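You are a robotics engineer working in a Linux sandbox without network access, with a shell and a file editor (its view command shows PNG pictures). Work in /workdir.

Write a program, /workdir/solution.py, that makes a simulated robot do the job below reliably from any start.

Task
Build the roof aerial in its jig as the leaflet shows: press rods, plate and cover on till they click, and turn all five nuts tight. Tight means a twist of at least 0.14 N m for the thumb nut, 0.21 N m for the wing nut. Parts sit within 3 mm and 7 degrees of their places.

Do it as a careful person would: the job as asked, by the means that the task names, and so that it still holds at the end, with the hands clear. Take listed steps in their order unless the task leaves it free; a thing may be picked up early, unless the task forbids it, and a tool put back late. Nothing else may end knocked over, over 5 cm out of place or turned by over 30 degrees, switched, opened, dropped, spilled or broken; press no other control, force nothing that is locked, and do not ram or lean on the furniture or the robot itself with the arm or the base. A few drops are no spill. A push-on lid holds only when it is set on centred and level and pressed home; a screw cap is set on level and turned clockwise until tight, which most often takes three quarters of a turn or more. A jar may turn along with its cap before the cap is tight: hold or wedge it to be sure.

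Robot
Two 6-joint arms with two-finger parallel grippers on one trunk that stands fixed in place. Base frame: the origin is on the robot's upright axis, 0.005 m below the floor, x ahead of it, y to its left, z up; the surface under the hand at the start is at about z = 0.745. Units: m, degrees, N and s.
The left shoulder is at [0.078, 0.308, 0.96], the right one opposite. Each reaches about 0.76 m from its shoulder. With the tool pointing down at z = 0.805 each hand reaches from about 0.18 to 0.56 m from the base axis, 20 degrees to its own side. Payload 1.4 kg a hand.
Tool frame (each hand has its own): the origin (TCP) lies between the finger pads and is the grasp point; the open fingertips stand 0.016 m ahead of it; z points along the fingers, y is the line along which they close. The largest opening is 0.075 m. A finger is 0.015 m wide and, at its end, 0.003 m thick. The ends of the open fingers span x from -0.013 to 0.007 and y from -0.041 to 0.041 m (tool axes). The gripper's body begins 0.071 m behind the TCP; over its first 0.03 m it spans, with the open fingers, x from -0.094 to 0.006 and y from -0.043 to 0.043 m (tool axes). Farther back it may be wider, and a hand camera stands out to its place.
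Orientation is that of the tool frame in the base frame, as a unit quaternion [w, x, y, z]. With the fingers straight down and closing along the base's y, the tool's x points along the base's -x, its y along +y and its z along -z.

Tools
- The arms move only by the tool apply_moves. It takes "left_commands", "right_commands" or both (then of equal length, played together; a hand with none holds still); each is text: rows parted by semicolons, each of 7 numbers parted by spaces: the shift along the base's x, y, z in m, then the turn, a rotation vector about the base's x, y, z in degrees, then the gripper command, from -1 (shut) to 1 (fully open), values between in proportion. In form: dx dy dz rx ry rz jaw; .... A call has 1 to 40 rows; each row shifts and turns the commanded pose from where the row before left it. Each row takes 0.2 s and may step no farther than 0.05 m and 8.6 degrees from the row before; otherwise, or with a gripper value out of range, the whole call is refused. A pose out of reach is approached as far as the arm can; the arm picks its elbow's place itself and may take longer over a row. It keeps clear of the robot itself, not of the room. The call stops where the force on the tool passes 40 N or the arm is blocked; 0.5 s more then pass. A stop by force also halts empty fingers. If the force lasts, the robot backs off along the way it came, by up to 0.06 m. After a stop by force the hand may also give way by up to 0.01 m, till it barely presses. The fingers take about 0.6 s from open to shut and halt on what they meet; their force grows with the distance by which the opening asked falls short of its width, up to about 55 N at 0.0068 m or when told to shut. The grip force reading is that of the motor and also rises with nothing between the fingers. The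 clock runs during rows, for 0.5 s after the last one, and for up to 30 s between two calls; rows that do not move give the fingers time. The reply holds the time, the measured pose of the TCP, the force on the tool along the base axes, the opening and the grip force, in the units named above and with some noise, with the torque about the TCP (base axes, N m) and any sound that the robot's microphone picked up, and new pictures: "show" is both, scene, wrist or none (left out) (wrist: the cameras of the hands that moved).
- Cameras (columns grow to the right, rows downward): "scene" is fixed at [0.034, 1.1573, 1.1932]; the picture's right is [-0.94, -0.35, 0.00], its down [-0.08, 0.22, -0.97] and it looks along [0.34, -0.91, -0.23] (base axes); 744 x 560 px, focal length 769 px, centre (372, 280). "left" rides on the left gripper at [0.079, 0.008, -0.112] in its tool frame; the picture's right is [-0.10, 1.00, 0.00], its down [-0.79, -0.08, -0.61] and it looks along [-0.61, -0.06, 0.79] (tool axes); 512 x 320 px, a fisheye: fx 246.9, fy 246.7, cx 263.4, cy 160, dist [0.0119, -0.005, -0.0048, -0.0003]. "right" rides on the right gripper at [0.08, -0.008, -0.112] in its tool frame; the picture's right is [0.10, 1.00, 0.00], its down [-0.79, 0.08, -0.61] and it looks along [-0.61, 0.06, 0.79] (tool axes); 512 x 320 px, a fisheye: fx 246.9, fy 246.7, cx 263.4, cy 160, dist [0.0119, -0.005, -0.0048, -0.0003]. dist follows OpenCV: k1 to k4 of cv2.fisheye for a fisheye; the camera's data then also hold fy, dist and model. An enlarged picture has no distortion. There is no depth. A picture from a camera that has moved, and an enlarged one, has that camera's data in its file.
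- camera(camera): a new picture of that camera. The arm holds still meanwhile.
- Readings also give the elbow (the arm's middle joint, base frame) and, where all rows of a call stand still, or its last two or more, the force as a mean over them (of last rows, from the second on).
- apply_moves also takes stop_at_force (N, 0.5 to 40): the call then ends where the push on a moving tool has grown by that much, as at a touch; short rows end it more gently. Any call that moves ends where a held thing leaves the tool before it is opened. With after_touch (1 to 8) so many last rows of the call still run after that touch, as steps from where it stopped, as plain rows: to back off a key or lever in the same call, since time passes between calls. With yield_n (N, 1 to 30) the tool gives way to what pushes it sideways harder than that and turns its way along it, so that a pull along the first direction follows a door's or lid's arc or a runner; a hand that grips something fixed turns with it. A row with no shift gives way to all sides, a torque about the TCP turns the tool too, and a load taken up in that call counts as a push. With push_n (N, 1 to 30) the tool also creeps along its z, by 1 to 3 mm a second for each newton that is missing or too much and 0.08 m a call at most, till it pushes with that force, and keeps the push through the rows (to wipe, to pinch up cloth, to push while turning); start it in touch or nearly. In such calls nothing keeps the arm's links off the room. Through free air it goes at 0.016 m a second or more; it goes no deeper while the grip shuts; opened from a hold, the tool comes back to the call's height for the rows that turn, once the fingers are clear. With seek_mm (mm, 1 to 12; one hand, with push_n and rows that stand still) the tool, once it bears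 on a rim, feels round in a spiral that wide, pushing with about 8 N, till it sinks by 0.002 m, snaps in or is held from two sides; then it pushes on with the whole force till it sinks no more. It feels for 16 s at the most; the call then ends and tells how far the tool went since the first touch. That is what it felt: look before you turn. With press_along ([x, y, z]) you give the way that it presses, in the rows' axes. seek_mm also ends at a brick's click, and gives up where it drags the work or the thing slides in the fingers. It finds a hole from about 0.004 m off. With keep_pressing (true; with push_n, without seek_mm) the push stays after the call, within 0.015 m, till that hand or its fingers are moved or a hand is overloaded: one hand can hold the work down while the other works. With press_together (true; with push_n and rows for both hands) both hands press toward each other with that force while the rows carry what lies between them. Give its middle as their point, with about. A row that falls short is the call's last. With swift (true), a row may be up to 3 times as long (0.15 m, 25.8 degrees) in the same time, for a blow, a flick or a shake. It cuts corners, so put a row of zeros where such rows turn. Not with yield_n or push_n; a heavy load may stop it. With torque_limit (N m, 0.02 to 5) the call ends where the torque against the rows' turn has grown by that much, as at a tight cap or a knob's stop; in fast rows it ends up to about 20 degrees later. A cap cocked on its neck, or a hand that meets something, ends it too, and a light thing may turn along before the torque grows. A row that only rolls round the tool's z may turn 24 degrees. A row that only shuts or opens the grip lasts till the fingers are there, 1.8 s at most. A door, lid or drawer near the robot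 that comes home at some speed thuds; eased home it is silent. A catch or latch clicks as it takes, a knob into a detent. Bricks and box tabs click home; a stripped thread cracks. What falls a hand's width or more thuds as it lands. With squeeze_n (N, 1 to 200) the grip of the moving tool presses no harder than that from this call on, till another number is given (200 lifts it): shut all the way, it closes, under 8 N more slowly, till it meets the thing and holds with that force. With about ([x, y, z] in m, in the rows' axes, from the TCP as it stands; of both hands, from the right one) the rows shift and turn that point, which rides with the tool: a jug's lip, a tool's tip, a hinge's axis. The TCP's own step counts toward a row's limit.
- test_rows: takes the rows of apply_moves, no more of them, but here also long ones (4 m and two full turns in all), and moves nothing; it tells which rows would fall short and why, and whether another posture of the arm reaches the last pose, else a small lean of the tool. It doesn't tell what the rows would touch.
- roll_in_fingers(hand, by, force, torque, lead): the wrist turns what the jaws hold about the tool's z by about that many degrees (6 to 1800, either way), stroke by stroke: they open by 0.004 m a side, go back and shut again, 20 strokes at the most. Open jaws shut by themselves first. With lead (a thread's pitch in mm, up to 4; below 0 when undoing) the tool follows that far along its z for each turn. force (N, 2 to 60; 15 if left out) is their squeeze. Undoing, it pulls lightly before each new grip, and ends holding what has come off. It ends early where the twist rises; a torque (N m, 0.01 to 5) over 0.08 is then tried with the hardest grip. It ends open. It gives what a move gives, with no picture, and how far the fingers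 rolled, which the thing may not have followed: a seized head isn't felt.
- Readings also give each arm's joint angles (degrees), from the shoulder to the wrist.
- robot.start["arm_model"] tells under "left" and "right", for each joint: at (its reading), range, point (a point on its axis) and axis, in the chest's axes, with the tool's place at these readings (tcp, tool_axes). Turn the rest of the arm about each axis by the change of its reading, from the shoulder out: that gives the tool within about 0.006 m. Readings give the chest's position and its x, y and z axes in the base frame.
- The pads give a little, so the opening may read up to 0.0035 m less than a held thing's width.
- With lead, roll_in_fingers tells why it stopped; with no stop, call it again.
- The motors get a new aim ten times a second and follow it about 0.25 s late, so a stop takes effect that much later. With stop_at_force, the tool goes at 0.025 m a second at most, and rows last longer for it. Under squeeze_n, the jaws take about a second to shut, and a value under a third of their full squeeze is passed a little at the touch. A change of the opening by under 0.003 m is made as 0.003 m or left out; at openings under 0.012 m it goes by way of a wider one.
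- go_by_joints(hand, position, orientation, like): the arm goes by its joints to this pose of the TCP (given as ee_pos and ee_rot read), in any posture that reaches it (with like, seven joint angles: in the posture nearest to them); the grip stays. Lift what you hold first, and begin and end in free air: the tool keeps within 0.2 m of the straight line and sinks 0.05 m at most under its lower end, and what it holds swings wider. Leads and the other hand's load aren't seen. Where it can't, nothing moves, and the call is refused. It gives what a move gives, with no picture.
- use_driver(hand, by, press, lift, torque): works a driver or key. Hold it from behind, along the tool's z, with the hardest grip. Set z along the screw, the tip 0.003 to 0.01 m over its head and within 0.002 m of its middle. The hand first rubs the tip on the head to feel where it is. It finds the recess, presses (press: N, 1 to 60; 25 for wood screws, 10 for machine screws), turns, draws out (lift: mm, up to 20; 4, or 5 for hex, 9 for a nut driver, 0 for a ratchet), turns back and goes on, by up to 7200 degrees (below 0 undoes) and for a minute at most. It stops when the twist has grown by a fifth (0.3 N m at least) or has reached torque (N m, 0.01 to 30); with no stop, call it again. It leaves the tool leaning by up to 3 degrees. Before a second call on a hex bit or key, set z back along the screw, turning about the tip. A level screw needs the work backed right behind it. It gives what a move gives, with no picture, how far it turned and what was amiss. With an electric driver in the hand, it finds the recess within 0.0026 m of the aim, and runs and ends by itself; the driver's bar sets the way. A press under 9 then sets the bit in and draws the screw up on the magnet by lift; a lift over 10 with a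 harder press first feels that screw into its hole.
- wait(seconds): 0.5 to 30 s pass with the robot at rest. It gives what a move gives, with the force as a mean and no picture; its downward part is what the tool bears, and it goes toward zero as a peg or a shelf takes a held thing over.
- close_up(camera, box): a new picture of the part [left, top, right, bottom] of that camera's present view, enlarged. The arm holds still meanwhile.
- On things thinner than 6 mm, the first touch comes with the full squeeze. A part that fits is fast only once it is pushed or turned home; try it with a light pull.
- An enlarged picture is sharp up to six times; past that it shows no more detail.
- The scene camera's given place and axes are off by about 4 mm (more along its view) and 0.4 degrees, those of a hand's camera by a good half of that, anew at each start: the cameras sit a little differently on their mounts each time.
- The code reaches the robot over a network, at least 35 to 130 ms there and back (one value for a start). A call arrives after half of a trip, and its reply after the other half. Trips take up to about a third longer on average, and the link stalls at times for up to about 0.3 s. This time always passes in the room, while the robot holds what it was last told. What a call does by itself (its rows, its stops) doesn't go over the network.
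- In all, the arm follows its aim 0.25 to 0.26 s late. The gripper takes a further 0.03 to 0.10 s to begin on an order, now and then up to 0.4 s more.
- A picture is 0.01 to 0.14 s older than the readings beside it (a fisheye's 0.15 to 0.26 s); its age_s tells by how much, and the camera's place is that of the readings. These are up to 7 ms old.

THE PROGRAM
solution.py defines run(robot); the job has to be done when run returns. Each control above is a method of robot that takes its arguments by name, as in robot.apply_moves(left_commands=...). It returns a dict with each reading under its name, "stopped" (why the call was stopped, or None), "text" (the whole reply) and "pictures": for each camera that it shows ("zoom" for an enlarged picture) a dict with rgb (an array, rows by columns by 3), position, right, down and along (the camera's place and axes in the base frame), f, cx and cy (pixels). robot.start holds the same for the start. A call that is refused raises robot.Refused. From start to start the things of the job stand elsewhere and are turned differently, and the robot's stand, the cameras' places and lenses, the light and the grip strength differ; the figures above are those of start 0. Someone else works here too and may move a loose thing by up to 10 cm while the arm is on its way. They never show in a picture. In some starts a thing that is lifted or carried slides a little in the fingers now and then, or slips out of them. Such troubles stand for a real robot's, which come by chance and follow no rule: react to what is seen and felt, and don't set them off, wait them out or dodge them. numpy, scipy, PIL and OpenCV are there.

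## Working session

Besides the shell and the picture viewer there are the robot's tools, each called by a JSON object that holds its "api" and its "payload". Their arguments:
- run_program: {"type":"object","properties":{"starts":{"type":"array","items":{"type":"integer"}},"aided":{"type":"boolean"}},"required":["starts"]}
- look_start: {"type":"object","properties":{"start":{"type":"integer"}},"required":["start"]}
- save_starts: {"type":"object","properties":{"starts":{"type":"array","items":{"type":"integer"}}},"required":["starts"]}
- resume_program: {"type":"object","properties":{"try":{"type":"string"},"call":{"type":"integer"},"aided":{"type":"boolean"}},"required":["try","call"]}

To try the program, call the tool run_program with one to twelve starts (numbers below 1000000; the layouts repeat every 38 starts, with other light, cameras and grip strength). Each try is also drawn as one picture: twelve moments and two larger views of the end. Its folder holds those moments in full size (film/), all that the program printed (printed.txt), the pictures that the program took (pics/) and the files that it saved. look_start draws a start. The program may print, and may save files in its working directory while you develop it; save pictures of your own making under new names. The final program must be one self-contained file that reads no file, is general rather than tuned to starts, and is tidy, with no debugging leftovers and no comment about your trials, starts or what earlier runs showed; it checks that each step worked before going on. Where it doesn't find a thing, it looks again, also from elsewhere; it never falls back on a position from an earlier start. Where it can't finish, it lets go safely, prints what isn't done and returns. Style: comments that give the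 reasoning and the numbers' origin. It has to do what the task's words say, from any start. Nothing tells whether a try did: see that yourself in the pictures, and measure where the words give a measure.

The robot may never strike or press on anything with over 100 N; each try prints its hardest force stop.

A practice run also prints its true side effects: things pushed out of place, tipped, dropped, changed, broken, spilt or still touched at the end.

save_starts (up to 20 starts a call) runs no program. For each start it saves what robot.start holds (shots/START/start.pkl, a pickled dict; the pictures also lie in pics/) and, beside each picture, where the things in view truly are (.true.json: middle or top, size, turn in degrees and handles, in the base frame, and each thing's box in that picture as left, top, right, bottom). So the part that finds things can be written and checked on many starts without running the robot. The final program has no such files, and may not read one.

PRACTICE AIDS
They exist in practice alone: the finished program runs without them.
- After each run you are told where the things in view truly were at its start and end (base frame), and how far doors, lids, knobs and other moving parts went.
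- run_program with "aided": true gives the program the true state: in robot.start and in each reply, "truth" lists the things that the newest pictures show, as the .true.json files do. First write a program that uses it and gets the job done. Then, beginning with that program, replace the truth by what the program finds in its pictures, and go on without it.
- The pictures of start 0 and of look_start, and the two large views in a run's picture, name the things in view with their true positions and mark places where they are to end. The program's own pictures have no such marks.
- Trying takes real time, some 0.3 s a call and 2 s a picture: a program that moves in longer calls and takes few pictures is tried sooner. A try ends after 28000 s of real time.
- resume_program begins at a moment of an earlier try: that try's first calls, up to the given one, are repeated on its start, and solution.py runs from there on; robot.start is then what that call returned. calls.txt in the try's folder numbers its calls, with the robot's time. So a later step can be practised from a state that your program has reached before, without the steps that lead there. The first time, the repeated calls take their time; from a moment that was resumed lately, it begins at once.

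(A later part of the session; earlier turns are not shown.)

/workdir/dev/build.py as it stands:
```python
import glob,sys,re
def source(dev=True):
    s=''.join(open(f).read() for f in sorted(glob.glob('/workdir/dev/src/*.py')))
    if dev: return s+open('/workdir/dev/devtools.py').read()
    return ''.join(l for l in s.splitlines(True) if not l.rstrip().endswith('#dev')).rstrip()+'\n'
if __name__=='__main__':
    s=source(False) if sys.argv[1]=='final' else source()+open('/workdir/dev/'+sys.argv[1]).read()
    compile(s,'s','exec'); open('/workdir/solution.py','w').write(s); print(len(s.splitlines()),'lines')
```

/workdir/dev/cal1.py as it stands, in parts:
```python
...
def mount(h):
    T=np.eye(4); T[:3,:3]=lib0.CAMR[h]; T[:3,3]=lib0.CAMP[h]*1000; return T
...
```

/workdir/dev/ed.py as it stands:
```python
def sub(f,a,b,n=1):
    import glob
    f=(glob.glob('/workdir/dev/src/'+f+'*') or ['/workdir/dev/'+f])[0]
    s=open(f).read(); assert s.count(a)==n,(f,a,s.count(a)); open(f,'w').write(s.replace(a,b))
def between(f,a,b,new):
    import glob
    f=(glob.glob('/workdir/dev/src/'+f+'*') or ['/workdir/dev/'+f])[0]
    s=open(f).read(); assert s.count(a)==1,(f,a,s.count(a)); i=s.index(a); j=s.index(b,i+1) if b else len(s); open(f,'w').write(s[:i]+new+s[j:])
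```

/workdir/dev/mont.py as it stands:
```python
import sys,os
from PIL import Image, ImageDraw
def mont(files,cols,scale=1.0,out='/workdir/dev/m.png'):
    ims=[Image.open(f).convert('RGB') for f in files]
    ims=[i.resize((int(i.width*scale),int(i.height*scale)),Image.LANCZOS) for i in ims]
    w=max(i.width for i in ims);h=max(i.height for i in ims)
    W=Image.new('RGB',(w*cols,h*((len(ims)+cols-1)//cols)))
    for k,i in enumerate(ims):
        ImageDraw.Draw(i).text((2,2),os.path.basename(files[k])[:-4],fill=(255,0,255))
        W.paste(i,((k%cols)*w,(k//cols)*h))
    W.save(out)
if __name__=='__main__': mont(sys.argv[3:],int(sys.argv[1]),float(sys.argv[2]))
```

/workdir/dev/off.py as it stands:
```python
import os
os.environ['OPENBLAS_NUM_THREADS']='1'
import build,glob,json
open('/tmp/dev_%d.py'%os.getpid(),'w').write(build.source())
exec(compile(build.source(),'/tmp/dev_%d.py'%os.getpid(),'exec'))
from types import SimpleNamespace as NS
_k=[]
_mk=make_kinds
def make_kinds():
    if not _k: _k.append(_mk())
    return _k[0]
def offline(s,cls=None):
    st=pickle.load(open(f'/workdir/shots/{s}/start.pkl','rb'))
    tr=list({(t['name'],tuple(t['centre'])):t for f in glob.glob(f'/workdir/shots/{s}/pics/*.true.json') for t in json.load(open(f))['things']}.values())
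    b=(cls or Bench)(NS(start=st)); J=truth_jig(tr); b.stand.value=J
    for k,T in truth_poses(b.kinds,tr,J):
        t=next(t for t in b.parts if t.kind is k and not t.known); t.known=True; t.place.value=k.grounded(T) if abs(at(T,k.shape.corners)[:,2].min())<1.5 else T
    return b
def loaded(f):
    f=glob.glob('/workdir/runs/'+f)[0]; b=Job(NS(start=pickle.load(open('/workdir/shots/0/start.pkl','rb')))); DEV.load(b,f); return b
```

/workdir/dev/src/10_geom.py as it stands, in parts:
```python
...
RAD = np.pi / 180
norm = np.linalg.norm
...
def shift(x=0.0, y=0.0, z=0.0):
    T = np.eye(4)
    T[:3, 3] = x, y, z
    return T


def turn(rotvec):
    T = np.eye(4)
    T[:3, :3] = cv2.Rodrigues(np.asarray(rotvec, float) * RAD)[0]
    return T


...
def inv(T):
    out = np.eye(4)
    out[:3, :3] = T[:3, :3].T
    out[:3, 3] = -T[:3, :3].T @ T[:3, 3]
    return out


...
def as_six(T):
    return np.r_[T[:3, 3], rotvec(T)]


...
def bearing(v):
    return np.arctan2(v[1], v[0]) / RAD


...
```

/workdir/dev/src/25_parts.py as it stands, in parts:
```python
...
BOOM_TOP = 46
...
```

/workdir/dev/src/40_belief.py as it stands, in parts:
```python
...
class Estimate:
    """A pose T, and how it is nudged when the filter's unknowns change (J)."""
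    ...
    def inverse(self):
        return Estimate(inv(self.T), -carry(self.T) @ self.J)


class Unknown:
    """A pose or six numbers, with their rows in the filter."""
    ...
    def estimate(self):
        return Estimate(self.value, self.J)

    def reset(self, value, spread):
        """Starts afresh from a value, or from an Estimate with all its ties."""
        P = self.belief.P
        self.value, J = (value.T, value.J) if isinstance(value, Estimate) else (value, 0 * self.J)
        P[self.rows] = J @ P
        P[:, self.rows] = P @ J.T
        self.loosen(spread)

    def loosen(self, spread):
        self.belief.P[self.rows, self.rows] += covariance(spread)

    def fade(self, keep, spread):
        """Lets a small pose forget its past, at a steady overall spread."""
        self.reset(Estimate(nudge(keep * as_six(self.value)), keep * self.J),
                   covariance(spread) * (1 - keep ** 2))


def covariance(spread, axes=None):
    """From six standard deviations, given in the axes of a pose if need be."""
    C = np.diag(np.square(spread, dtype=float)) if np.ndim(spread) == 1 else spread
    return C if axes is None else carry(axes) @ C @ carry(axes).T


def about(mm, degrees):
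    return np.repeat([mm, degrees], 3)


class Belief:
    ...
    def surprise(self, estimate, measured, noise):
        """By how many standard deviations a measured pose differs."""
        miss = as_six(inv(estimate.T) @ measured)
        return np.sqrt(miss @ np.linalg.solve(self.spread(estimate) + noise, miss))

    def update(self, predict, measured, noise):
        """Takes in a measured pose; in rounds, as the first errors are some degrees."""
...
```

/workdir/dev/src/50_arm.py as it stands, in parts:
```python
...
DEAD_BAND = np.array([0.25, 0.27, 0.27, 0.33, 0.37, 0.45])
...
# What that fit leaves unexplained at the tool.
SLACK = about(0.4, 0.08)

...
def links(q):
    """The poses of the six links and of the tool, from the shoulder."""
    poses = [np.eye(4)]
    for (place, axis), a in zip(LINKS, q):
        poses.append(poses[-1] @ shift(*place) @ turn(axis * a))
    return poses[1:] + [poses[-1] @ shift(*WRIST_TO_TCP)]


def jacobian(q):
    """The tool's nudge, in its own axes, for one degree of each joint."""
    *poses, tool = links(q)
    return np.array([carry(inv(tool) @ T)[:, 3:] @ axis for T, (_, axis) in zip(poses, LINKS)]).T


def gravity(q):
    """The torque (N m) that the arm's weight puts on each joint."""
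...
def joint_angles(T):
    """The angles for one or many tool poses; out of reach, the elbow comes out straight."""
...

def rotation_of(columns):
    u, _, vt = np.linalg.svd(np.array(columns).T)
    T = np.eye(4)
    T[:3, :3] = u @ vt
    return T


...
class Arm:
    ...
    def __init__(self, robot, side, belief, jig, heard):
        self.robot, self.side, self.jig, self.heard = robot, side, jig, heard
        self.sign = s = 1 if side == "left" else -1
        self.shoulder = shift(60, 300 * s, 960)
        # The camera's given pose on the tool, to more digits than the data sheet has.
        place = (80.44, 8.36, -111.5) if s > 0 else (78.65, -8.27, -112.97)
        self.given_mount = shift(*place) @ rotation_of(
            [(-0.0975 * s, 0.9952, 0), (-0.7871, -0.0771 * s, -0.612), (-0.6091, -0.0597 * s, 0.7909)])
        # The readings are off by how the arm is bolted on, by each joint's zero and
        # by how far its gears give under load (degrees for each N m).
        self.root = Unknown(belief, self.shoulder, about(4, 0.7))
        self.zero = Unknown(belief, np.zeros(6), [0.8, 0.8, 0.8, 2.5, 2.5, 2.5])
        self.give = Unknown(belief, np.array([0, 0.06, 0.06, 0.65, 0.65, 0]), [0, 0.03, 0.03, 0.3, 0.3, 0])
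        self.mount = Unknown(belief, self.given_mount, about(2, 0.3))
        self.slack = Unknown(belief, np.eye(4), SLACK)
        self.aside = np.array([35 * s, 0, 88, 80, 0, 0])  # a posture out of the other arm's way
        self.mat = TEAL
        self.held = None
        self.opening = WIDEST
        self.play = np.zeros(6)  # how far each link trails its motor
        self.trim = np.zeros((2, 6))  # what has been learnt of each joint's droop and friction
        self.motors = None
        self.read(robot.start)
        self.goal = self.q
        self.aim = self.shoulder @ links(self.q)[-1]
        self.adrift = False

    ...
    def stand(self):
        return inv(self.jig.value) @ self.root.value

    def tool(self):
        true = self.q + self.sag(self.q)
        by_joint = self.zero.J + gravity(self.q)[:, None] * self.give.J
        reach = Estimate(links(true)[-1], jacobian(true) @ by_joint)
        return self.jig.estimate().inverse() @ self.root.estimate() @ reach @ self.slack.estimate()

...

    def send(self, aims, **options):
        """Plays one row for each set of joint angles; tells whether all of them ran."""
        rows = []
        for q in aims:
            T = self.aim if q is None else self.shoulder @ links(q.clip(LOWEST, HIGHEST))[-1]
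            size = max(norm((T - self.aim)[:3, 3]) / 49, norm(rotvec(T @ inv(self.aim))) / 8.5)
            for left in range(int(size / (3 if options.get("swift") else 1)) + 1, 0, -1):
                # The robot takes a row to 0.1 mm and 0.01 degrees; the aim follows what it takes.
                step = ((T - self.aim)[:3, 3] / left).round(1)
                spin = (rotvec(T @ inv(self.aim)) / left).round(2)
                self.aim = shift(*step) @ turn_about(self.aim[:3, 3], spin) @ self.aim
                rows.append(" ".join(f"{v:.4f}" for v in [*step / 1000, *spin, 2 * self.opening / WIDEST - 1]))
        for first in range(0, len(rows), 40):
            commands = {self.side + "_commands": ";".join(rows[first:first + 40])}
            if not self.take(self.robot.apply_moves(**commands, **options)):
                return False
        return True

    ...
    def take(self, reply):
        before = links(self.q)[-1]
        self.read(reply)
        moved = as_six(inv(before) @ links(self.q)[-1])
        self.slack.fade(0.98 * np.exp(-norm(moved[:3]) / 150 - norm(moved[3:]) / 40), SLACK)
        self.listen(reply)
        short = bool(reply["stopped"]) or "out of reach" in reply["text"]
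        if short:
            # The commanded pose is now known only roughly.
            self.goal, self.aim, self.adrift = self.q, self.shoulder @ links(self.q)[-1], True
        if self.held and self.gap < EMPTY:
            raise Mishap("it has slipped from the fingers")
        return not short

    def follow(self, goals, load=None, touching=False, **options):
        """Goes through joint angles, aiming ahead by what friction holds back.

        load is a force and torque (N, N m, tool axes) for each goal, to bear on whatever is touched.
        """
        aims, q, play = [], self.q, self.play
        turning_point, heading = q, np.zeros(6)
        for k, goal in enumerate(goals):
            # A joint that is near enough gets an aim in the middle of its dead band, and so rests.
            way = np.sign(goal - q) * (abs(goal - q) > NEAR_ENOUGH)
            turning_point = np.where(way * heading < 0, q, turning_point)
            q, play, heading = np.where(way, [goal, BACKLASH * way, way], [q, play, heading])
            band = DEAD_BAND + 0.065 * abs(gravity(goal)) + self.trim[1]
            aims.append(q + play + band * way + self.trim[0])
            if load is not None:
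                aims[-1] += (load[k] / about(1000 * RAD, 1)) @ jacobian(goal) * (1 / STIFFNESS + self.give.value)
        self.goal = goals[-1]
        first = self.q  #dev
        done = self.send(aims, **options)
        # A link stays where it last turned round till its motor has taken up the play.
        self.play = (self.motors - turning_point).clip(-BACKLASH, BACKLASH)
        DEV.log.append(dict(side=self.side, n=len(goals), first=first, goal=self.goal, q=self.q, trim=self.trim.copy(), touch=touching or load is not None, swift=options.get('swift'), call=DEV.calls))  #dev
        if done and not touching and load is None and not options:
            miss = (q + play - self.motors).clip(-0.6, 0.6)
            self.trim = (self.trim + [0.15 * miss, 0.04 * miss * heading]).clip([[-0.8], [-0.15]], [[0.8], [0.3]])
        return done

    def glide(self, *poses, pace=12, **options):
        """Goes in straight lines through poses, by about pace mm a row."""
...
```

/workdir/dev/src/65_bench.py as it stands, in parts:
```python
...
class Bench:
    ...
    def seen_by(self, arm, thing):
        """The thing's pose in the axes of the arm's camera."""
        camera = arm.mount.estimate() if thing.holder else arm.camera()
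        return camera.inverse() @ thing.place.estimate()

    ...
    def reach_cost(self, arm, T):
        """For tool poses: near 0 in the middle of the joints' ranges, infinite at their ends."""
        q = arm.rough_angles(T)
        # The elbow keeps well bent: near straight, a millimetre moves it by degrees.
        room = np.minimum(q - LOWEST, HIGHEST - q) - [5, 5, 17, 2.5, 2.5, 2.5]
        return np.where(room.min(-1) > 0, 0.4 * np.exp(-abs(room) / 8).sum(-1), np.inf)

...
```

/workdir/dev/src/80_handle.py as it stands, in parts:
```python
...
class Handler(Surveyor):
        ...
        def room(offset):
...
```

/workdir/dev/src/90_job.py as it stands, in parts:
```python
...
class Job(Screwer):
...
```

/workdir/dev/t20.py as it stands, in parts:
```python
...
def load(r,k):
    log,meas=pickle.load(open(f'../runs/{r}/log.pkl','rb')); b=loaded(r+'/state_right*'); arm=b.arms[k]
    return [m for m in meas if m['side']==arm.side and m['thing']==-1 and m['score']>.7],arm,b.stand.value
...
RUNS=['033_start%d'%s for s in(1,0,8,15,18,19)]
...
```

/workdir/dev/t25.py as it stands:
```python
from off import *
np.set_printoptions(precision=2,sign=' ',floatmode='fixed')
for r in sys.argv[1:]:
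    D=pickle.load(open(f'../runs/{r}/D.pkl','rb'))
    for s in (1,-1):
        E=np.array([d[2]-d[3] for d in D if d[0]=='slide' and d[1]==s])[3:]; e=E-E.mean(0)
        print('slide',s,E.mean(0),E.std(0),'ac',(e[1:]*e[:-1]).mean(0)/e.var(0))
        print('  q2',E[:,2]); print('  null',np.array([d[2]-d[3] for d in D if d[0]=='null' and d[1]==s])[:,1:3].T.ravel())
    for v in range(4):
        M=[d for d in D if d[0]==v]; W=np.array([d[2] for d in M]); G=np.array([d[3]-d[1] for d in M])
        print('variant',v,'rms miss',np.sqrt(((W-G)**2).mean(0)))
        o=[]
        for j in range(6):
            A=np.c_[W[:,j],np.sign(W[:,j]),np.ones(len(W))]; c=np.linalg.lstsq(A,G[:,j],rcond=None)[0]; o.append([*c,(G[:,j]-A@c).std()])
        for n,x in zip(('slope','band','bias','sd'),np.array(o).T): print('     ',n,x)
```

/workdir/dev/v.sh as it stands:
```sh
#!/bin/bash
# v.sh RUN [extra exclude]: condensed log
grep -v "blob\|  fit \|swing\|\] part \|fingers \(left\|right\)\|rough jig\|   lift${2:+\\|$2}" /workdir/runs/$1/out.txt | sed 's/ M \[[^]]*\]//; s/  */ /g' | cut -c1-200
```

{"api": "run_program", "payload": {"starts": [5,1], "aided": true}}

```text
start 5: the program ran to its end; ended at 455 s after 402 calls; force stops 0; side effects: none; picture: runs/037_start5/film.png
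truly, at the start (base frame, m): dipole loop middle [0.355, -0.446, 0.762], turned -95.0 degrees; balun board middle [0.542, 0.122, 0.763], turned -5.0 degrees; reflector grid middle [0.348, -0.525, 0.804], turned 85.0 degrees; nylon washer middle [0.292, -0.252, 0.758], turned -95.0 degrees; mast saddle middle [0.446, -0.327, 0.753], turned -95.0 degrees; mast strap middle [0.508, -0.332, 0.765], turned -95.0 degrees; short director rod middle [0.338, 0.317, 0.759], turned -95.0 degrees; short director rod middle [0.501, 0.226, 0.759], turned -95.0 degrees; medium director rod middle [0.332, 0.241, 0.759], turned -95.0 degrees; medium director rod middle [0.504, 0.263, 0.759], turned -95.0 degrees; medium director rod middle [0.342, 0.355, 0.759], turned -95.0 degrees; long director rod middle [0.335, 0.279, 0.759], turned -95.0 degrees; long director rod middle [0.62, 0.191, 0.754], turned -29.0 degrees; terminal plate middle [0.297, 0.17, 0.763], turned -145.0 degrees; thumb nut middle [0.447, -0.121, 0.754], turned -59.0 degrees; thumb nut middle [0.533, 0.029, 0.754], turned -148.0 degrees
truly, at the end (base frame, m): dipole loop middle [0.355, -0.446, 0.762], turned -95.0 degrees; balun board middle [0.542, 0.122, 0.763], turned -5.0 degrees; reflector grid middle [0.348, -0.525, 0.804], turned 85.0 degrees; nylon washer middle [0.292, -0.252, 0.758], turned -95.0 degrees; mast saddle middle [0.446, -0.327, 0.753], turned -95.0 degrees; mast strap middle [0.508, -0.332, 0.765], turned -95.0 degrees; short director rod middle [0.338, 0.317, 0.759], turned -95.0 degrees; short director rod middle [0.501, 0.226, 0.759], turned -95.0 degrees; medium director rod middle [0.332, 0.241, 0.759], turned -95.0 degrees; medium director rod middle [0.504, 0.263, 0.759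], turned -95.0 degrees; medium director rod middle [0.342, 0.355, 0.759], turned -95.0 degrees; long director rod middle [0.335, 0.279, 0.759], turned -95.0 degrees; long director rod middle [0.62, 0.191, 0.754], turned -29.0 degrees; terminal plate middle [0.297, 0.17, 0.763], turned -145.0 degrees; thumb nut middle [0.447, -0.121, 0.754], turned -59.0 degrees; thumb nut middle [0.533, 0.029, 0.754], turned -148.0 degrees

start 1: the program ran to its end; ended at 437 s after 402 calls; force stops 0; side effects: none; picture: runs/037_start1/film.png
truly, at the start (base frame, m): dipole loop middle [0.501, -0.403, 0.765], turned -85.0 degrees; balun board middle [0.581, 0.189, 0.766], turned 5.0 degrees; reflector grid middle [0.509, -0.481, 0.807], turned 95.0 degrees; nylon washer middle [0.404, -0.224, 0.761], turned -85.0 degrees; mast saddle middle [0.569, -0.269, 0.756], turned -85.0 degrees; mast strap middle [0.631, -0.263, 0.767], turned -85.0 degrees; short director rod middle [0.345, 0.344, 0.762], turned -85.0 degrees; short director rod middle [0.573, 0.428, 0.757], turned -76.0 degrees; medium director rod middle [0.352, 0.268, 0.762], turned -85.0 degrees; medium director rod middle [0.518, 0.322, 0.762], turned -85.0 degrees; medium director rod middle [0.341, 0.382, 0.762], turned -85.0 degrees; long director rod middle [0.348, 0.306, 0.762], turned -85.0 degrees; long director rod middle [0.514, 0.36, 0.762], turned -85.0 degrees; terminal plate middle [0.316, 0.176, 0.766], turned -17.0 degrees; thumb nut middle [0.604, 0.046, 0.757], turned -145.0 degrees; thumb nut middle [0.406, -0.088, 0.757], turned 161.0 degrees
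truly, at the end (base frame, m): dipole loop middle [0.501, -0.403, 0.765], turned -85.0 degrees; balun board middle [0.581, 0.189, 0.766], turned 5.0 degrees; reflector grid middle [0.509, -0.481, 0.807], turned 95.0 degrees; nylon washer middle [0.404, -0.224, 0.761], turned -85.0 degrees; mast saddle middle [0.569, -0.269, 0.756], turned -85.0 degrees; mast strap middle [0.631, -0.263, 0.767], turned -85.0 degrees; short director rod middle [0.345, 0.344, 0.762], turned -85.0 degrees; short director rod middle [0.573, 0.428, 0.757], turned -76.0 degrees; medium director rod middle [0.352, 0.268, 0.762], turned -85.0 degrees; medium director rod middle [0.518, 0.322, 0.762], turned -85.0 degrees; medium director rod middle [0.341, 0.382, 0.762], turned -85.0 degrees; long director rod middle [0.348, 0.306, 0.762], turned -85.0 degrees; long director rod middle [0.514, 0.36, 0.762], turned -85.0 degrees; terminal plate middle [0.316, 0.176, 0.766], turned -17.0 degrees; thumb nut middle [0.604, 0.046, 0.757], turned -145.0 degrees; thumb nut middle [0.406, -0.088, 0.757], turned 161.0 degrees
```

```bash
cd /workdir/dev && python t25.py 037_start5 037_start1
```

```text
slide 1 [ 0.26 -0.97  0.45 -0.46  0.37  0.43] [ 0.11  0.23  0.35  0.24  0.20  0.14] ac [-0.04  0.12  0.32 -0.10 -0.19  0.07]
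  q2 [ 0.02  0.41 -0.15  0.36 -0.36  0.12  0.72  0.59  0.62  0.78  1.11  0.64 -0.03  0.47  0.51  0.92  0.77  0.66  0.26  0.72  0.32  0.50]
  null [-0.88 -0.88 -0.88 -0.88 -0.88 -0.88  0.50  0.50  0.50  0.50  0.50  0.50]
slide -1 [-0.23  0.54 -0.39  0.25 -0.57 -0.30] [ 0.10  0.24  0.29  0.24  0.16  0.12] ac [ 0.29  0.61  0.66  0.63  0.49  0.55]
  q2 [-0.08 -0.27 -0.17  0.01 -0.14 -0.35 -0.46 -0.36 -0.33 -0.11 -0.53 -0.88 -0.99 -0.97 -0.47 -0.71 -0.49 -0.03 -0.08 -0.34 -0.32 -0.56]
  null [ 0.77  0.79  0.79  0.79  0.79  0.79 -0.57 -0.58 -0.58 -0.58 -0.58 -0.58]
variant 0 rms miss [ 0.14  0.19  0.22  0.15  0.17  0.14]
      slope [ 0.71  0.47  0.53  0.65  0.42  0.85]
      band [-0.02 -0.01  0.03  0.07  0.02  0.02]
      bias [ 0.00  0.04  0.05 -0.01  0.02 -0.04]
      sd [ 0.10  0.10  0.19  0.14  0.11  0.13]
variant 1 rms miss [ 0.11  0.17  0.25  0.20  0.14  0.17]
      slope [ 0.72  0.70  0.27  0.65  0.62  0.89]
      band [ 0.10  0.10  0.25  0.14  0.10  0.12]
      bias [ 0.01  0.08  0.09 -0.00 -0.01 -0.04]
      sd [ 0.10  0.15  0.20  0.19  0.13  0.14]
variant 2 rms miss [ 0.11  0.18  0.25  0.15  0.16  0.13]
      slope [ 0.86  0.52  0.76  0.74  0.64  0.98]
      band [ 0.01  0.08  0.11  0.07  0.03  0.07]
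      bias [-0.00  0.07  0.13 -0.03  0.04 -0.01]
      sd [ 0.10  0.16  0.21  0.14  0.13  0.11]
variant 3 rms miss [ 0.11  0.18  0.27  0.16  0.12  0.15]
      slope [ 0.56  0.55  0.77  0.72  0.72  0.87]
      band [ 0.07  0.08  0.13  0.10  0.01  0.09]
      bias [-0.00  0.08  0.11 -0.02  0.00 -0.04]
      sd [ 0.09  0.15  0.24  0.15  0.11  0.13]
slide 1 [ 0.35 -0.82  0.26 -0.39  0.24  0.38] [ 0.09  0.15  0.26  0.21  0.17  0.11] ac [ 0.27 -0.00  0.47  0.41  0.10 -0.40]
  q2 [ 0.11  0.23  0.16  0.22  0.17 -0.21  0.33  0.15 -0.32  0.01 -0.02  0.18  0.48  0.75  0.61  0.16  0.23  0.38  0.69  0.33  0.42  0.59]
  null [-0.96 -0.96 -0.96 -0.96 -0.96 -0.96  0.62  0.62  0.62  0.62  0.62  0.62]
slide -1 [-0.36  0.83 -0.85  0.67 -0.42 -0.31] [ 0.09  0.30  0.44  0.29  0.12  0.12] ac [ 0.28  0.82  0.83  0.67  0.37  0.06]
  q2 [-0.39 -0.41 -0.19 -0.38 -0.04 -0.36 -0.80 -0.73 -1.08 -0.85 -0.76 -0.58 -0.75 -0.81 -1.06 -1.08 -1.12 -1.45 -1.24 -1.69 -1.71 -1.10]
  null [ 1.02  1.02  1.02  1.02  1.02  1.02 -1.34 -1.34 -1.34 -1.34 -1.34 -1.34]
variant 0 rms miss [ 0.14  0.20  0.23  0.19  0.16  0.14]
      slope [ 0.47  0.33  0.61  0.63  0.60  0.84]
      band [ 0.02  0.01  0.05  0.03  0.00  0.02]
      bias [ 0.01 -0.01  0.12 -0.04 -0.00 -0.07]
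      sd [ 0.09  0.10  0.18  0.16  0.13  0.12]
variant 1 rms miss [ 0.12  0.17  0.29  0.20  0.14  0.22]
      slope [ 0.54  0.81  0.70  0.73  0.93  0.95]
      band [ 0.12  0.08  0.20  0.10  0.08  0.14]
      bias [ 0.04  0.02  0.09 -0.02  0.00 -0.08]
      sd [ 0.10  0.16  0.23  0.19  0.12  0.16]
variant 2 rms miss [ 0.14  0.20  0.31  0.18  0.14  0.16]
      slope [ 0.54  0.70  0.81  0.84  0.59  0.94]
      band [ 0.02  0.04  0.14  0.00  0.06  0.07]
      bias [ 0.01  0.02  0.15 -0.04  0.02 -0.07]
      sd [ 0.11  0.19  0.25  0.17  0.12  0.13]
variant 3 rms miss [ 0.15  0.17  0.29  0.19  0.14  0.18]
      slope [ 0.71  0.41  0.87  0.73  0.60  0.80]
      band [-0.00  0.10  0.15  0.07  0.06  0.12]
      bias [ 0.01  0.02  0.15 -0.03  0.03 -0.06]
      sd [ 0.12  0.15  0.22  0.18  0.12  0.15]
```

```bash
cd /workdir/dev && cat > e.py <<'E'
from ed import *
sub('50',"band = DEAD_BAND + 0.065 * abs(gravity(goal)) + self.trim[1]\n            aims.append(q + play + band * way + self.trim[0])","band = DEAD_BAND + 0.065 * abs(gravity(goal))\n            aims.append(q + play + band * way + self.trim)")
between('50',"            miss = (q + play - self.motors).clip(-0.6, 0.6)","        return done\n\n    def glide","            self.trim = (self.trim + 0.06 * (q + play - self.motors).clip(-0.6, 0.6)).clip(-0.5, 0.5)\n")
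sub('50',"self.trim = np.zeros((2, 6))  # what has been learnt of each joint's droop and friction","self.trim = np.zeros(6)  # what has been learnt of each joint's droop")
E
python e.py; cat t20.py; cat r8.py
```

```text
from off import *
from scipy.optimize import least_squares
np.set_printoptions(precision=1)
QREF=np.array([0,15,90,75,0,0.])
def load(r,k):
    log,meas=pickle.load(open(f'../runs/{r}/log.pkl','rb')); b=loaded(r+'/state_right*'); arm=b.arms[k]
    return [m for m in meas if m['side']==arm.side and m['thing']==-1 and m['score']>.7],arm,b.stand.value
def fitit(M,arm,J,use,model=None):
    q=np.array([m['motors']-m['play'] for m in M]); g=np.array([gravity(x) for x in q])
    W=[np.linalg.cholesky(np.linalg.inv(m['read'][1]+covariance([0,0,0,0,5,0],shift(0,0,BOOM_TOP))+covariance(about(.35,.06),arm.pose(x)))).T for m,x in zip(M,q)]
    pri=np.array([[25,25,25,1.5,1.5,1.5],[.5,.5,.5,3,3,3],[1e-4,.03,.03,.3,.4,1e-4],about(1,.2),[30,30,30,.05,.05,3]])
    def un(x): return x.reshape(5,6)*pri+[np.zeros(6),np.zeros(6),[0,.06,.06,.65,1,0],np.zeros(6),np.zeros(6)]
    def res(x,raw=False):
        root,zero,give,mount,jig=un(x); out=[]; S=inv(J@nudge(jig))@arm.shoulder
        for m,w,a,u in zip(M,W,q+zero+give*g,use):
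            if not(u or raw): continue
            T=S@(model(nudge(root),a) if model else nudge(root)@links(a)[-1]); E=T@arm.mount.value@nudge(mount)@m['read'][0]
            c=shift(0,np.clip(T[1,3],-280,280),46)@turn(Z*(a[0]+bearing(S[:3,0])))
            out.append(as_six(inv(c)@E@c) if raw else w@as_six(E))
        ref=((nudge(root)@links(QREF+zero+give*gravity(QREF))[-1])-links(QREF)[-1])[:3,3]
        return np.array(out) if raw else np.r_[np.ravel(out),x,ref/2.5]
    r=least_squares(res,np.zeros(30),method='lm',max_nfev=200)
    return un(r.x),res(r.x,True),2*r.cost
RUNS=['033_start%d'%s for s in(1,0,8,15,18,19)]
if __name__=='__main__':
  for r in RUNS:
    for k in(0,1):
        M,arm,J=load(r,k); M.sort(key=lambda m:-m['motors'][2])
        p,R,c=fitit(M,arm,J,[m['motors'][2]>68 for m in M])
        p2,_,c2=fitit(M,arm,J,[True]*len(M))
        print(r,k,len(M),'chi',round(c),round(c2),'root',p[0],'zero',p[1],'jig',(J@nudge(p[4]))[:3,3])
        print('    ',' '.join('%.0f:%.1f'%(m['motors'][2],x[0]) for m,x in zip(M,R) if m['motors'][2]<76))
def run(robot):
    DEV.out=open('out.txt','w'); DEV.draw=False
    import traceback
    b=Job(Spy(robot)); rnd=np.random.default_rng(1)
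    try:
        b.find_jig(); DEV.save(b,'s')
        cloud=b.cloud()
        for arm in b.arms:
            n=0
            for want in [100,85,90,80,95,75,70,65,60,55,50,45,40,36,32,32,40,48,56,64]:
              for _ in range(20000):
                y=rnd.uniform(-120,280)*arm.sign
                T=shift(rnd.uniform(-90,120),y,rnd.uniform(110,200))@turn(Z*rnd.choice([0,0,90,-90,45,-45]))@turn(X*rnd.uniform(-15,15))@turn(Y*(180+rnd.uniform(-30,20)))
                q=arm.rough_angles(T)
                if abs(q[2]-want)>2 or (q<LOWEST+5).any() or (q>HIGHEST-5).any(): continue
                if not(b.clearance(T,75,cloud)>15 and b.elbow_room(arm,T,q)>10): continue
                pts=at(inv(T@arm.mount.value),[(0,y-70,46),(0,y,46),(0,y+70,46)])
                if not b.fisheye.shows(pts,15).all() or arm.hides(pts).sum()>0: continue
                try: b.travel(arm,T)
                except GiveUp: continue
                pic=b.close_up(arm,[(0,y-110,46),(0,y+110,46)]); g=b.seen_by(arm,b.jig)
                if want>72: b.measure(arm,pic,b.jig,0.65)
                else:
                    fit=Fit(pic,b.jig.shape,g.T,covariance(about(8,.6),arm.pose()),b.sight_test(arm,b.jig)).best()
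                    DEV.fit(b,arm,b.jig,fit,g,None)
                DEV.say('pose',n,arm.q,arm.trim[0]); break
            DEV.save(b,arm.side)
        for a in b.arms: b.park(a)
    except Exception: DEV.say(traceback.format_exc())
```

```bash
cd /workdir/dev && cat > e.py <<'E'
from ed import *
sub('50','''def rotation_of(columns):''','''HOME = np.array([0, 15, 90, 75, 0, 0])
HOME_SLOPES = links(HOME)[-1][:3, :3] @ jacobian(HOME)[:3]


def offsets(q):
    """The tool's shift (mm) that comes with a degree's error in each joint's zero.

    Camera measurements show that the tool's place reads true in the home posture whatever
    the zeros are, and that this offset's outward part fades as the elbow straightens.
    """
    heading, tilt = q[..., 0] * RAD, (q[..., 1] + (q[..., 2] - 13.8) / 2) * RAD
    out = np.stack([np.sin(tilt) * np.cos(heading), np.sin(tilt) * np.sin(heading), np.cos(tilt)], -1)
    faded = FADE * (KNEE - q[..., 2:3]).clip(0) * out
    return faded[..., None] * (out @ HOME_SLOPES)[..., None, :] - HOME_SLOPES
FADE,KNEE=0.014,70

def rotation_of(columns):''')
between('50','''    def tool(self):''','''    def send(''','''    def reach(self, q):
        """The tool's true pose from the shoulder at these readings."""
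        return shift(*offsets(q) @ self.zero.value) @ links(q + self.sag(q))[-1]

    def tool(self):
        q, T = self.q, self.reach(self.q)
        J = jacobian(q + self.sag(q)) @ (self.zero.J + gravity(q)[:, None] * self.give.J)
        J[:3] += T[:3, :3].T @ offsets(q) @ self.zero.J
        return self.jig.estimate().inverse() @ self.root.estimate() @ Estimate(T, J) @ self.slack.estimate()

    def camera(self):
        return self.tool() @ self.mount.estimate()

    def pose(self, q=None):
        return self.stand() @ self.reach(self.q if q is None else q) @ self.slack.value

    def rough_angles(self, T, sag=None, rounds=2):
        """The readings for one or many tool poses, to a degree or so."""
        T, sag = inv(self.stand()) @ T, self.zero.value if sag is None else sag
        place, q = T[..., :3, 3].copy(), HOME
        for _ in range(rounds):
            T[..., :3, 3] = place - offsets(q) @ self.zero.value
            q = joint_angles(T) - sag
        return q

    def angles(self, T):
        return self.rough_angles(T @ inv(self.slack.value), self.sag(self.rough_angles(T)), 5)

''')
sub('50','''self.root = Unknown(belief, self.shoulder, about(4, 0.7))
        self.zero = Unknown(belief, np.zeros(6), [0.8, 0.8, 0.8, 2.5, 2.5, 2.5])
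        self.give = Unknown(belief, np.array([0, 0.06, 0.06, 0.65, 0.65, 0]), [0, 0.03, 0.03, 0.3, 0.3, 0])''','''self.root = Unknown(belief, self.shoulder, about(3.5, 0.6))
        self.zero = Unknown(belief, np.zeros(6), [0.5, 0.5, 0.5, 3, 3, 3])
        self.give = Unknown(belief, np.array([0, 0.06, 0.06, 0.7, 1.1, 0]), [0, 0.03, 0.03, 0.3, 0.4, 0])''')
E
python e.py; cat > t26.py <<'E'
from t20 import *
import off
def replay(r,verbose=False):
    log,meas=pickle.load(open(f'../runs/{r}/log.pkl','rb')); S=pickle.load(open(glob.glob(f'../runs/{r}/state_right*')[0],'rb'))
    b=Job(NS(start=pickle.load(open('/workdir/shots/0/start.pkl','rb')))); b.stand.value=S['U'][0]
    out=[]; cnt={}
    for m in meas:
        if m['thing']!=-1 or m['score']<.7: continue
        arm=b.arms[m['side']=='right']; arm.motors,arm.play=m['motors'],m['play']
        if arm.side not in cnt: arm.mount.reset(S['U'][4+5*(arm.side=='right')],about(.7,.25))
        cnt[arm.side]=cnt.get(arm.side,0)+1
        arm.slack.fade(0.3,arm.slackness() if hasattr(arm,'slackness') else SLACK)
        T,noise=m['read']; noise=noise+covariance([0,0,0,0,5,0],shift(0,0,BOOM_TOP))
        g=b.seen_by(arm,b.jig); P=arm.pose(); c=shift(0,np.clip(P[1,3],-280,280),46)@turn(Z*(arm.q[0]+bearing(arm.stand()[:3,0])))
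        e=as_six(inv(g.T@c)@T@c); sur=b.belief.surprise(g,T,noise)
        if cnt[arm.side]>3: out.append([arm.q[2],*e[:3],sur])
        for share in(.01,.1,1):
            if b.belief.surprise(g,T,noise)>4.5: arm.slack.loosen(covariance(about(5,1))*share)
        b.belief.update(lambda:b.seen_by(arm,b.jig),T,noise)
    if verbose:
        for a in b.arms: print(r,a.side,as_six(inv(a.shoulder)@a.root.value),a.zero.value,a.give.value*[10,10,10,1,1,1],[abs(a.angles(a.pose(q))-q).max().round(3) for q in (np.array([10,60,36,60,20,0.]),np.array([10,40,60,40,20,0.]))])
    return out
def stats(v=False):
    O=np.vstack([replay(r,v) for r in RUNS])
    for lo,hi in((72,200),(62,72),(52,62),(42,52),(0,42)):
        k=(O[:,0]>lo)&(O[:,0]<=hi); print('  ',lo,k.sum(),'rms',np.sqrt((O[k,1:]**2).mean(0)),'mean',O[k,1:4].mean(0),'max',abs(O[k,1:]).max(0))
if __name__=='__main__':
  stats(True)
  for off.FADE,off.KNEE in((0,70),(.02,70),(.012,80),(.02,62)): print(off.FADE,off.KNEE); stats()
E
python t26.py
```

```text
033_start1 left [-1.   1.3 -0.  -0.4 -0.1 -0.8] [ 1.1  0.4 -0.2  5.3  1.2 -3.7] [ 0.   0.6 -0.3  0.5  2.   0. ] [np.float64(0.049), np.float64(0.009)]
033_start1 right [ 2.1 -3.1  0.1  0.  -0.1 -0.2] [ 0.3 -0.3  0.9 -1.4 -1.6 -0.9] [0.  0.6 0.7 0.5 1.7 0. ] [np.float64(0.015), np.float64(0.014)]
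033_start0 left [ 0.   1.   0.7 -0.7 -0.1 -0.5] [ 0.6 -0.1  0.7 -2.4  0.5 -3.4] [0.  0.7 0.3 0.3 2.2 0. ] [np.float64(0.01), np.float64(0.008)]
033_start0 right [ 0.7 -2.5  0.2  0.1 -0.3  0.1] [-0.3 -0.1 -0.1 -0.1  0.6  2.6] [0.  0.7 0.1 0.6 1.5 0. ] [np.float64(0.016), np.float64(0.015)]
033_start8 left [ 0.1 -1.8  0.3  0.2 -0.1  0.3] [-0.3 -0.1  0.2  3.6 -0.7 -0.8] [0.  0.4 0.8 0.5 1.4 0. ] [np.float64(0.017), np.float64(0.014)]
033_start8 right [-0.9  1.7  0.2 -0.1 -0.  -0.1] [ 0.2  0.  -0.4  0.9 -1.   1.6] [0.  0.3 0.4 0.6 1.1 0. ] [np.float64(0.013), np.float64(0.013)]
033_start15 left [ 0.7  1.7 -0.6  0.3 -0.  -0.5] [ 0.5  0.2 -0.4 -0.5 -0.2  4.3] [0.  0.8 0.2 0.5 1.7 0. ] [np.float64(0.017), np.float64(0.015)]
033_start15 right [-0.2 -2.3 -1.1  0.3  0.2  0.3] [ 0.2  0.  -0.1 -2.3 -3.6  2.4] [0.  0.7 0.8 0.7 1.8 0. ] [np.float64(0.029), np.float64(0.027)]
033_start18 left [-1.6  1.4  0.2  0.2  0.1 -0.6] [ 0.7  0.4  0.2 -1.  -0.5  2.1] [0.  0.5 0.  0.3 1.3 0. ] [np.float64(0.006), np.float64(0.005)]
033_start18 right [ 0.6 -1.5 -0.1 -0.  -0.1  0.1] [ 0.1  0.   0.3  1.9 -0.7  1.6] [0.  0.6 0.6 0.6 1.  0. ] [np.float64(0.017), np.float64(0.017)]
033_start19 left [ 1.   1.4  0.3 -0.1 -0.  -0.2] [-0.2 -0.   0.1  2.8  3.1  0.6] [0.  0.4 0.8 0.9 1.  0. ] [np.float64(0.029), np.float64(0.03)]
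033_start19 right [-0.7 -1.1  0.1  0.6  0.   0.2] [ 0.5 -0.5 -0.  -0.4 -2.4  2.6] [0.  0.7 0.3 0.5 1.4 0. ] [np.float64(0.016), np.float64(0.015)]
   72 48 rms [1.1 1.2 0.9 2.5] mean [-0.2 -0.1  0. ] max [3.6 3.5 2.6 7.4]
   62 35 rms [1.2 0.8 0.8 2.7] mean [-0.1  0.   0.4] max [4.  1.6 1.6 7.2]
   52 37 rms [1.4 0.7 1.2 3.3] mean [0.2 0.1 0.2] max [4.  2.5 3.6 6.7]
   42 36 rms [1.4 1.1 1.1 3.3] mean [ 0.3 -0.1  0.1] max [3.5 2.6 3.2 7.2]
   0 60 rms [2.2 2.3 1.7 5.5] mean [0.8 0.1 0.3] max [ 6.3  8.8  4.6 14.3]
0 70
   72 48 rms [1.1 1.2 0.9 2.5] mean [-0.2 -0.   0. ] max [3.6 3.7 2.5 7.4]
   62 35 rms [1.5 0.8 0.8 2.9] mean [-0.   0.   0.4] max [6.1 1.6 1.8 9.5]
   52 37 rms [1.9 0.7 1.3 3.7] mean [0.6 0.  0.3] max [6.7 2.5 3.6 8.1]
   42 36 rms [2.6 1.4 1.2 4.5] mean [ 0.9 -0.1  0.2] max [ 9.3  3.9  3.2 14.9]
   0 60 rms [4.2 2.5 2.1 7.2] mean [1.8 0.2 0.6] max [15.7  9.4  5.6 17.1]
0.02 70
   72 48 rms [1.1 1.2 0.9 2.5] mean [-0.2 -0.1  0. ] max [3.6 3.6 2.6 7.4]
   62 35 rms [1.2 0.8 0.8 2.6] mean [-0.2 -0.   0.4] max [3.1 1.9 1.6 6.2]
   52 37 rms [1.4 0.7 1.2 3.3] mean [0.1 0.1 0.2] max [4.3 2.5 3.7 6.8]
   42 36 rms [1.4 1.1 1.2 3.3] mean [ 0.1 -0.1  0. ] max [3.5 2.6 3.3 7. ]
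   0 60 rms [1.9 2.3 1.7 5.3] mean [0.4 0.1 0.3] max [ 5.5  8.7  4.3 14. ]
0.012 80
   72 48 rms [1.1 1.2 0.9 2.6] mean [-0.2 -0.   0. ] max [3.6 3.5 2.6 7.5]
   62 35 rms [1.3 0.8 0.8 2.7] mean [-0.3  0.   0.4] max [3.4 1.6 1.5 5.3]
   52 37 rms [1.4 0.7 1.2 3.3] mean [0.1 0.1 0.2] max [4.2 2.4 3.6 6.8]
   42 36 rms [1.4 1.1 1.1 3.4] mean [ 0.3 -0.1  0.1] max [3.8 2.6 3.1 7.1]
   0 60 rms [2.3 2.3 1.8 5.7] mean [0.8 0.1 0.4] max [ 6.7  8.9  4.8 14.4]
0.02 62
   72 48 rms [1.1 1.2 0.9 2.5] mean [-0.2 -0.1  0. ] max [3.6 3.5 2.6 7.4]
   62 35 rms [1.4 0.8 0.8 2.9] mean [-0.  -0.   0.5] max [6.1 1.7 2.  9.5]
   52 37 rms [1.6 0.7 1.3 3.4] mean [0.4 0.1 0.3] max [4.2 2.5 3.8 6.7]
   42 36 rms [1.5 1.1 1.1 3.3] mean [ 0.2 -0.1  0. ] max [3.7 2.6 3.3 7.2]
   0 60 rms [1.9 2.2 1.7 5.3] mean [0.5 0.1 0.2] max [ 5.5  8.3  4.6 13.9]
```

```bash
cd /workdir/dev && cat > e.py <<'E'
from ed import *
sub('50',"FADE * (KNEE - q[..., 2:3])","0.019 * (STRETCHED - q[..., 2:3])")
sub('50',"FADE,KNEE=0.014,70\n","\n")
sub('50',"HOME = np.array([0, 15, 90, 75, 0, 0])\n","HOME = np.array([0, 15, 90, 75, 0, 0])\nSTRETCHED = 70  # with the elbow straighter than this, the readings get worse\n")
sub('50',"0.06, 0.06, 0.7, 1.1, 0]","0.06, 0.06, 0.6, 1.4, 0]")
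sub('50',"SLACK = about(0.4, 0.08)","SLACK = about(0.5, 0.1)")
sub('50',"norm(moved[3:]) / 40), SLACK)","norm(moved[3:]) / 40),\n                        SLACK * (1 + max(STRETCHED - self.q[2], 0) / 18))")
sub('65',"0.4 * np.exp(-abs(room) / 8).sum(-1), np.inf)","0.4 * np.exp(-abs(room) / 8).sum(-1) + strain ** 2, np.inf)")
sub('65',"        return np.where(room.min(-1) > 0,","        strain = (STRETCHED - q[..., 2]).clip(0) / 45\n        return np.where(room.min(-1) > 0,")
E
python e.py; ./v.sh 031_start5 | awk -F'[][ ]' '$2>=300 && $2<=700' | cut -c1-170 | head -50; grep "\] part wing" ../runs/031_start5/out.txt; grep blob ../runs/031_start5/out.txt | awk -F'[][ ]' '$2<=700' | grep "\[('wing nut', 0.[6-9]" | cut -c1-170
```

```text
[302 374s w541] end [-0.4 -0.3 1. -0.5 0.6 0.2]
[302 374s w541] DONE long rod [0.4 1. 0.8]
[302 374s w541] STEP 6 long rod
[302 374s w542] plan wing nut NONE [ -43.2 -41.9 6.7 -32.7 -106.2 109.5]
[302 374s w545] plan wing nut 5.98 left via [-43.2 -41.9 6.7] -> [ 25. 422.5 6.7] up 88 88 w 32.6 tip [ 0. 3.9 14.7] lean 12 12
[307 390s w556] settle 1 [ 1.2 -2.8 2.8]
[308 392s w557] settle 0 [ 0.4 -0.1 0.7]
[309 394s w560] gap 31.7 32.6 54.8
[317 405s w577] settle 1 [ 0.1 -0. 1.7]
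[320 409s w582] MISHAP it has moved
[489 524s w763] plan long rod 6.95 left via [194. 320.9 8. ] -> [ 65. 339. 8.] up 90 90 w 27.6 tip [-3.3 0. 7.2] lean 20 20
[492 535s w772] MISHAP it has moved
[655 669s w952] plan long rod 7.69 left via [243.8 334.3 8. ] -> [ 48.5 413.3 8. ] up 90 90 w 27.6 tip [-3. 0. 7.7] lean 30 30
[659 682s w960] settle 0 [-0.2 0.1 2.5]
[662 686s w962] settle 2 [0.1 0.3 0.4]
[663 688s w964] gap 26.4 27.6 54.4
[671 697s w977] settle 1 [0.8 0.4 2.5]
[674 700s w981] plan long rod 5.14 left via [ 50.3 413.5 8.1] -> [105. 352. 1.7] up 90 12 w 7.88 tip [ -4.4 -26. 18.7] lean 10 68
[677 705s w985] settle 0 [-0.1 -0.7 0.8]
[681 710s w988] settle 2 [ 0.1 -0.1 2. ]
[682 711s w988] gap 6.6 7.88 55.3
[690 722s w1001] settle 1 [1.4 0.5 1.8]
[693 725s w1006] plan long rod 1.28 left final [107. 353.4 0. ] -> [ 0. 51.6 36. ] up 0 0 w 16.0 tip [-0. -1. 14.6] lean 10 10
[696 731s w1011] settle 0 [ 0.5 -0.2 2.2]
[700 736s w1013] settle 2 [-3.9 0.1 -2.1]
[76 94s w139] part wing nut (array([  46.3, -128.8,    7. ]), 'z0 0.1 tilt 89 yaw 36')
[76 94s w139] part wing nut (array([-161.1, -255. ,    7. ]), 'z0 -0.0 tilt 88 yaw 154')
[76 94s w139] part wing nut (array([-48.6, -49.7,   7. ]), 'z0 0.0 tilt 88 yaw -117')
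[28 36s w54]  blob 18 [-51. -53.] 16 None [('wing nut', 0.73, 183, 80, 0), ('thumb nut', 0.43, 153), ('washer', 0.41, 144)]
[57 72s w103]  blob 36 [-165. -252.] 17 None [('wing nut', 0.72, 189, 93, 0), ('strap', 0.46, 402), ('saddle', 0.44, 465)]
[58 72s w104]  blob 37 [  52. -126.] 16 None [('wing nut', 0.73, 116, 94, 0), ('washer', 0.33, 119), ('thumb nut', 0.32, 119)]
[655 669s w948]  blob 329 [ -75. -375.] 6 None [('wing nut', 0.62, 145, 97, 0), ('thumb nut', 0.31, 139), ('washer', 0.24, 113)]
```

```bash
cd /workdir/dev && awk -F'[][ ]' '$2>=309 && $2<=335' ../runs/031_start5/out.txt | cut -c1-190; ls ../runs/031_start5/f03[12]* ../runs/031_start5/m03[23]*; python mont.py 4 0.6 ../runs/031_start5/f03[12]* ../runs/031_start5/m032*
```

```text
[309 394s w560]    gap 31.7 32.6 54.8
[309 394s w560]    lift (array([0., 0., 3.]), array([ 0.,  0., 41.])) -0.57
[311 396s w564]   fit 150 l wing nut held sc 0.75 len 128 d [0.4 0.5 1. ] [ 1.6 -1.7  0.6] sur 1.34
[311 396s w564] swing left 2
[313 401s w570]   fit 151 l wing nut held sc 0.76 len 128 d [-0.  -0.3  0.2] [-0.7  0.3 -0.1] sur 0.74
[317 405s w577]    settle 1 [ 0.1 -0.   1.7]
[320 409s w582]   fit 152 l wing nut  sc 0.4 len 170 d [0.  2.9 0. ] [-0.1  0.   0.3] sur None
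[320 409s w582]  blob 153 [ 25. 432.] 0 None [('wing nut', 0.37, 174, 70, 0)]
[320 409s w582]  blob 154 [ 25. 432.] 0 None [('wing nut', 0.47, 174, 55, 0)]
[320 409s w582] MISHAP it has moved
[320 409s w582] swing left 0
[322 411s w584]   fit 155 l jig  sc 0.79 len 261 d [ 0.1 -0.2  0.2] [-0. -0. -0.] sur 0.62
[324 411s w586]  blob 156 [ 21. 441.] 17 None [('wing nut', 0.49, 188, 63, 0)]
[324 411s w586] swing left 0
[326 413s w588]   fit 157 l jig  sc 0.75 len 174 d [-0.5  0.2 -0.3] [-0.  0.  0.] sur 1.13
[328 413s w589]  blob 158 [ 21. 441.] 17 None [('wing nut', 0.5, 187, 60, 0)]
[328 413s w590] swing left 0
[330 415s w591]   fit 159 l jig  sc 0.81 len 379 d [-0.3  0.1 -0.1] [-0.  0. -0.] sur 0.64
[332 415s w593]  blob 160 [ 24. 441.] 16 None [('wing nut', 0.42, 184, 56, 0)]
[332 415s w593] swing left 0
[334 417s w595]   fit 161 l jig  sc 0.77 len 193 d [-0.   0.  -0.1] [-0. -0. -0.] sur 0.36
../runs/031_start5/f0311_150_wingnut.jpg
../runs/031_start5/f0313_151_wingnut.jpg
../runs/031_start5/f0320_152_wingnut.jpg
../runs/031_start5/f0320_153_B37wingnut.jpg
../runs/031_start5/f0320_154_B47wingnut.jpg
../runs/031_start5/f0322_155_jig.jpg
../runs/031_start5/f0324_156_B48wingnut.jpg
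../runs/031_start5/f0326_157_jig.jpg
../runs/031_start5/f0328_158_B50wingnut.jpg
../runs/031_start5/m0323.jpg
../runs/031_start5/m0327.jpg
../runs/031_start5/m0331.jpg
../runs/031_start5/m0335.jpg
../runs/031_start5/m0339.jpg
```

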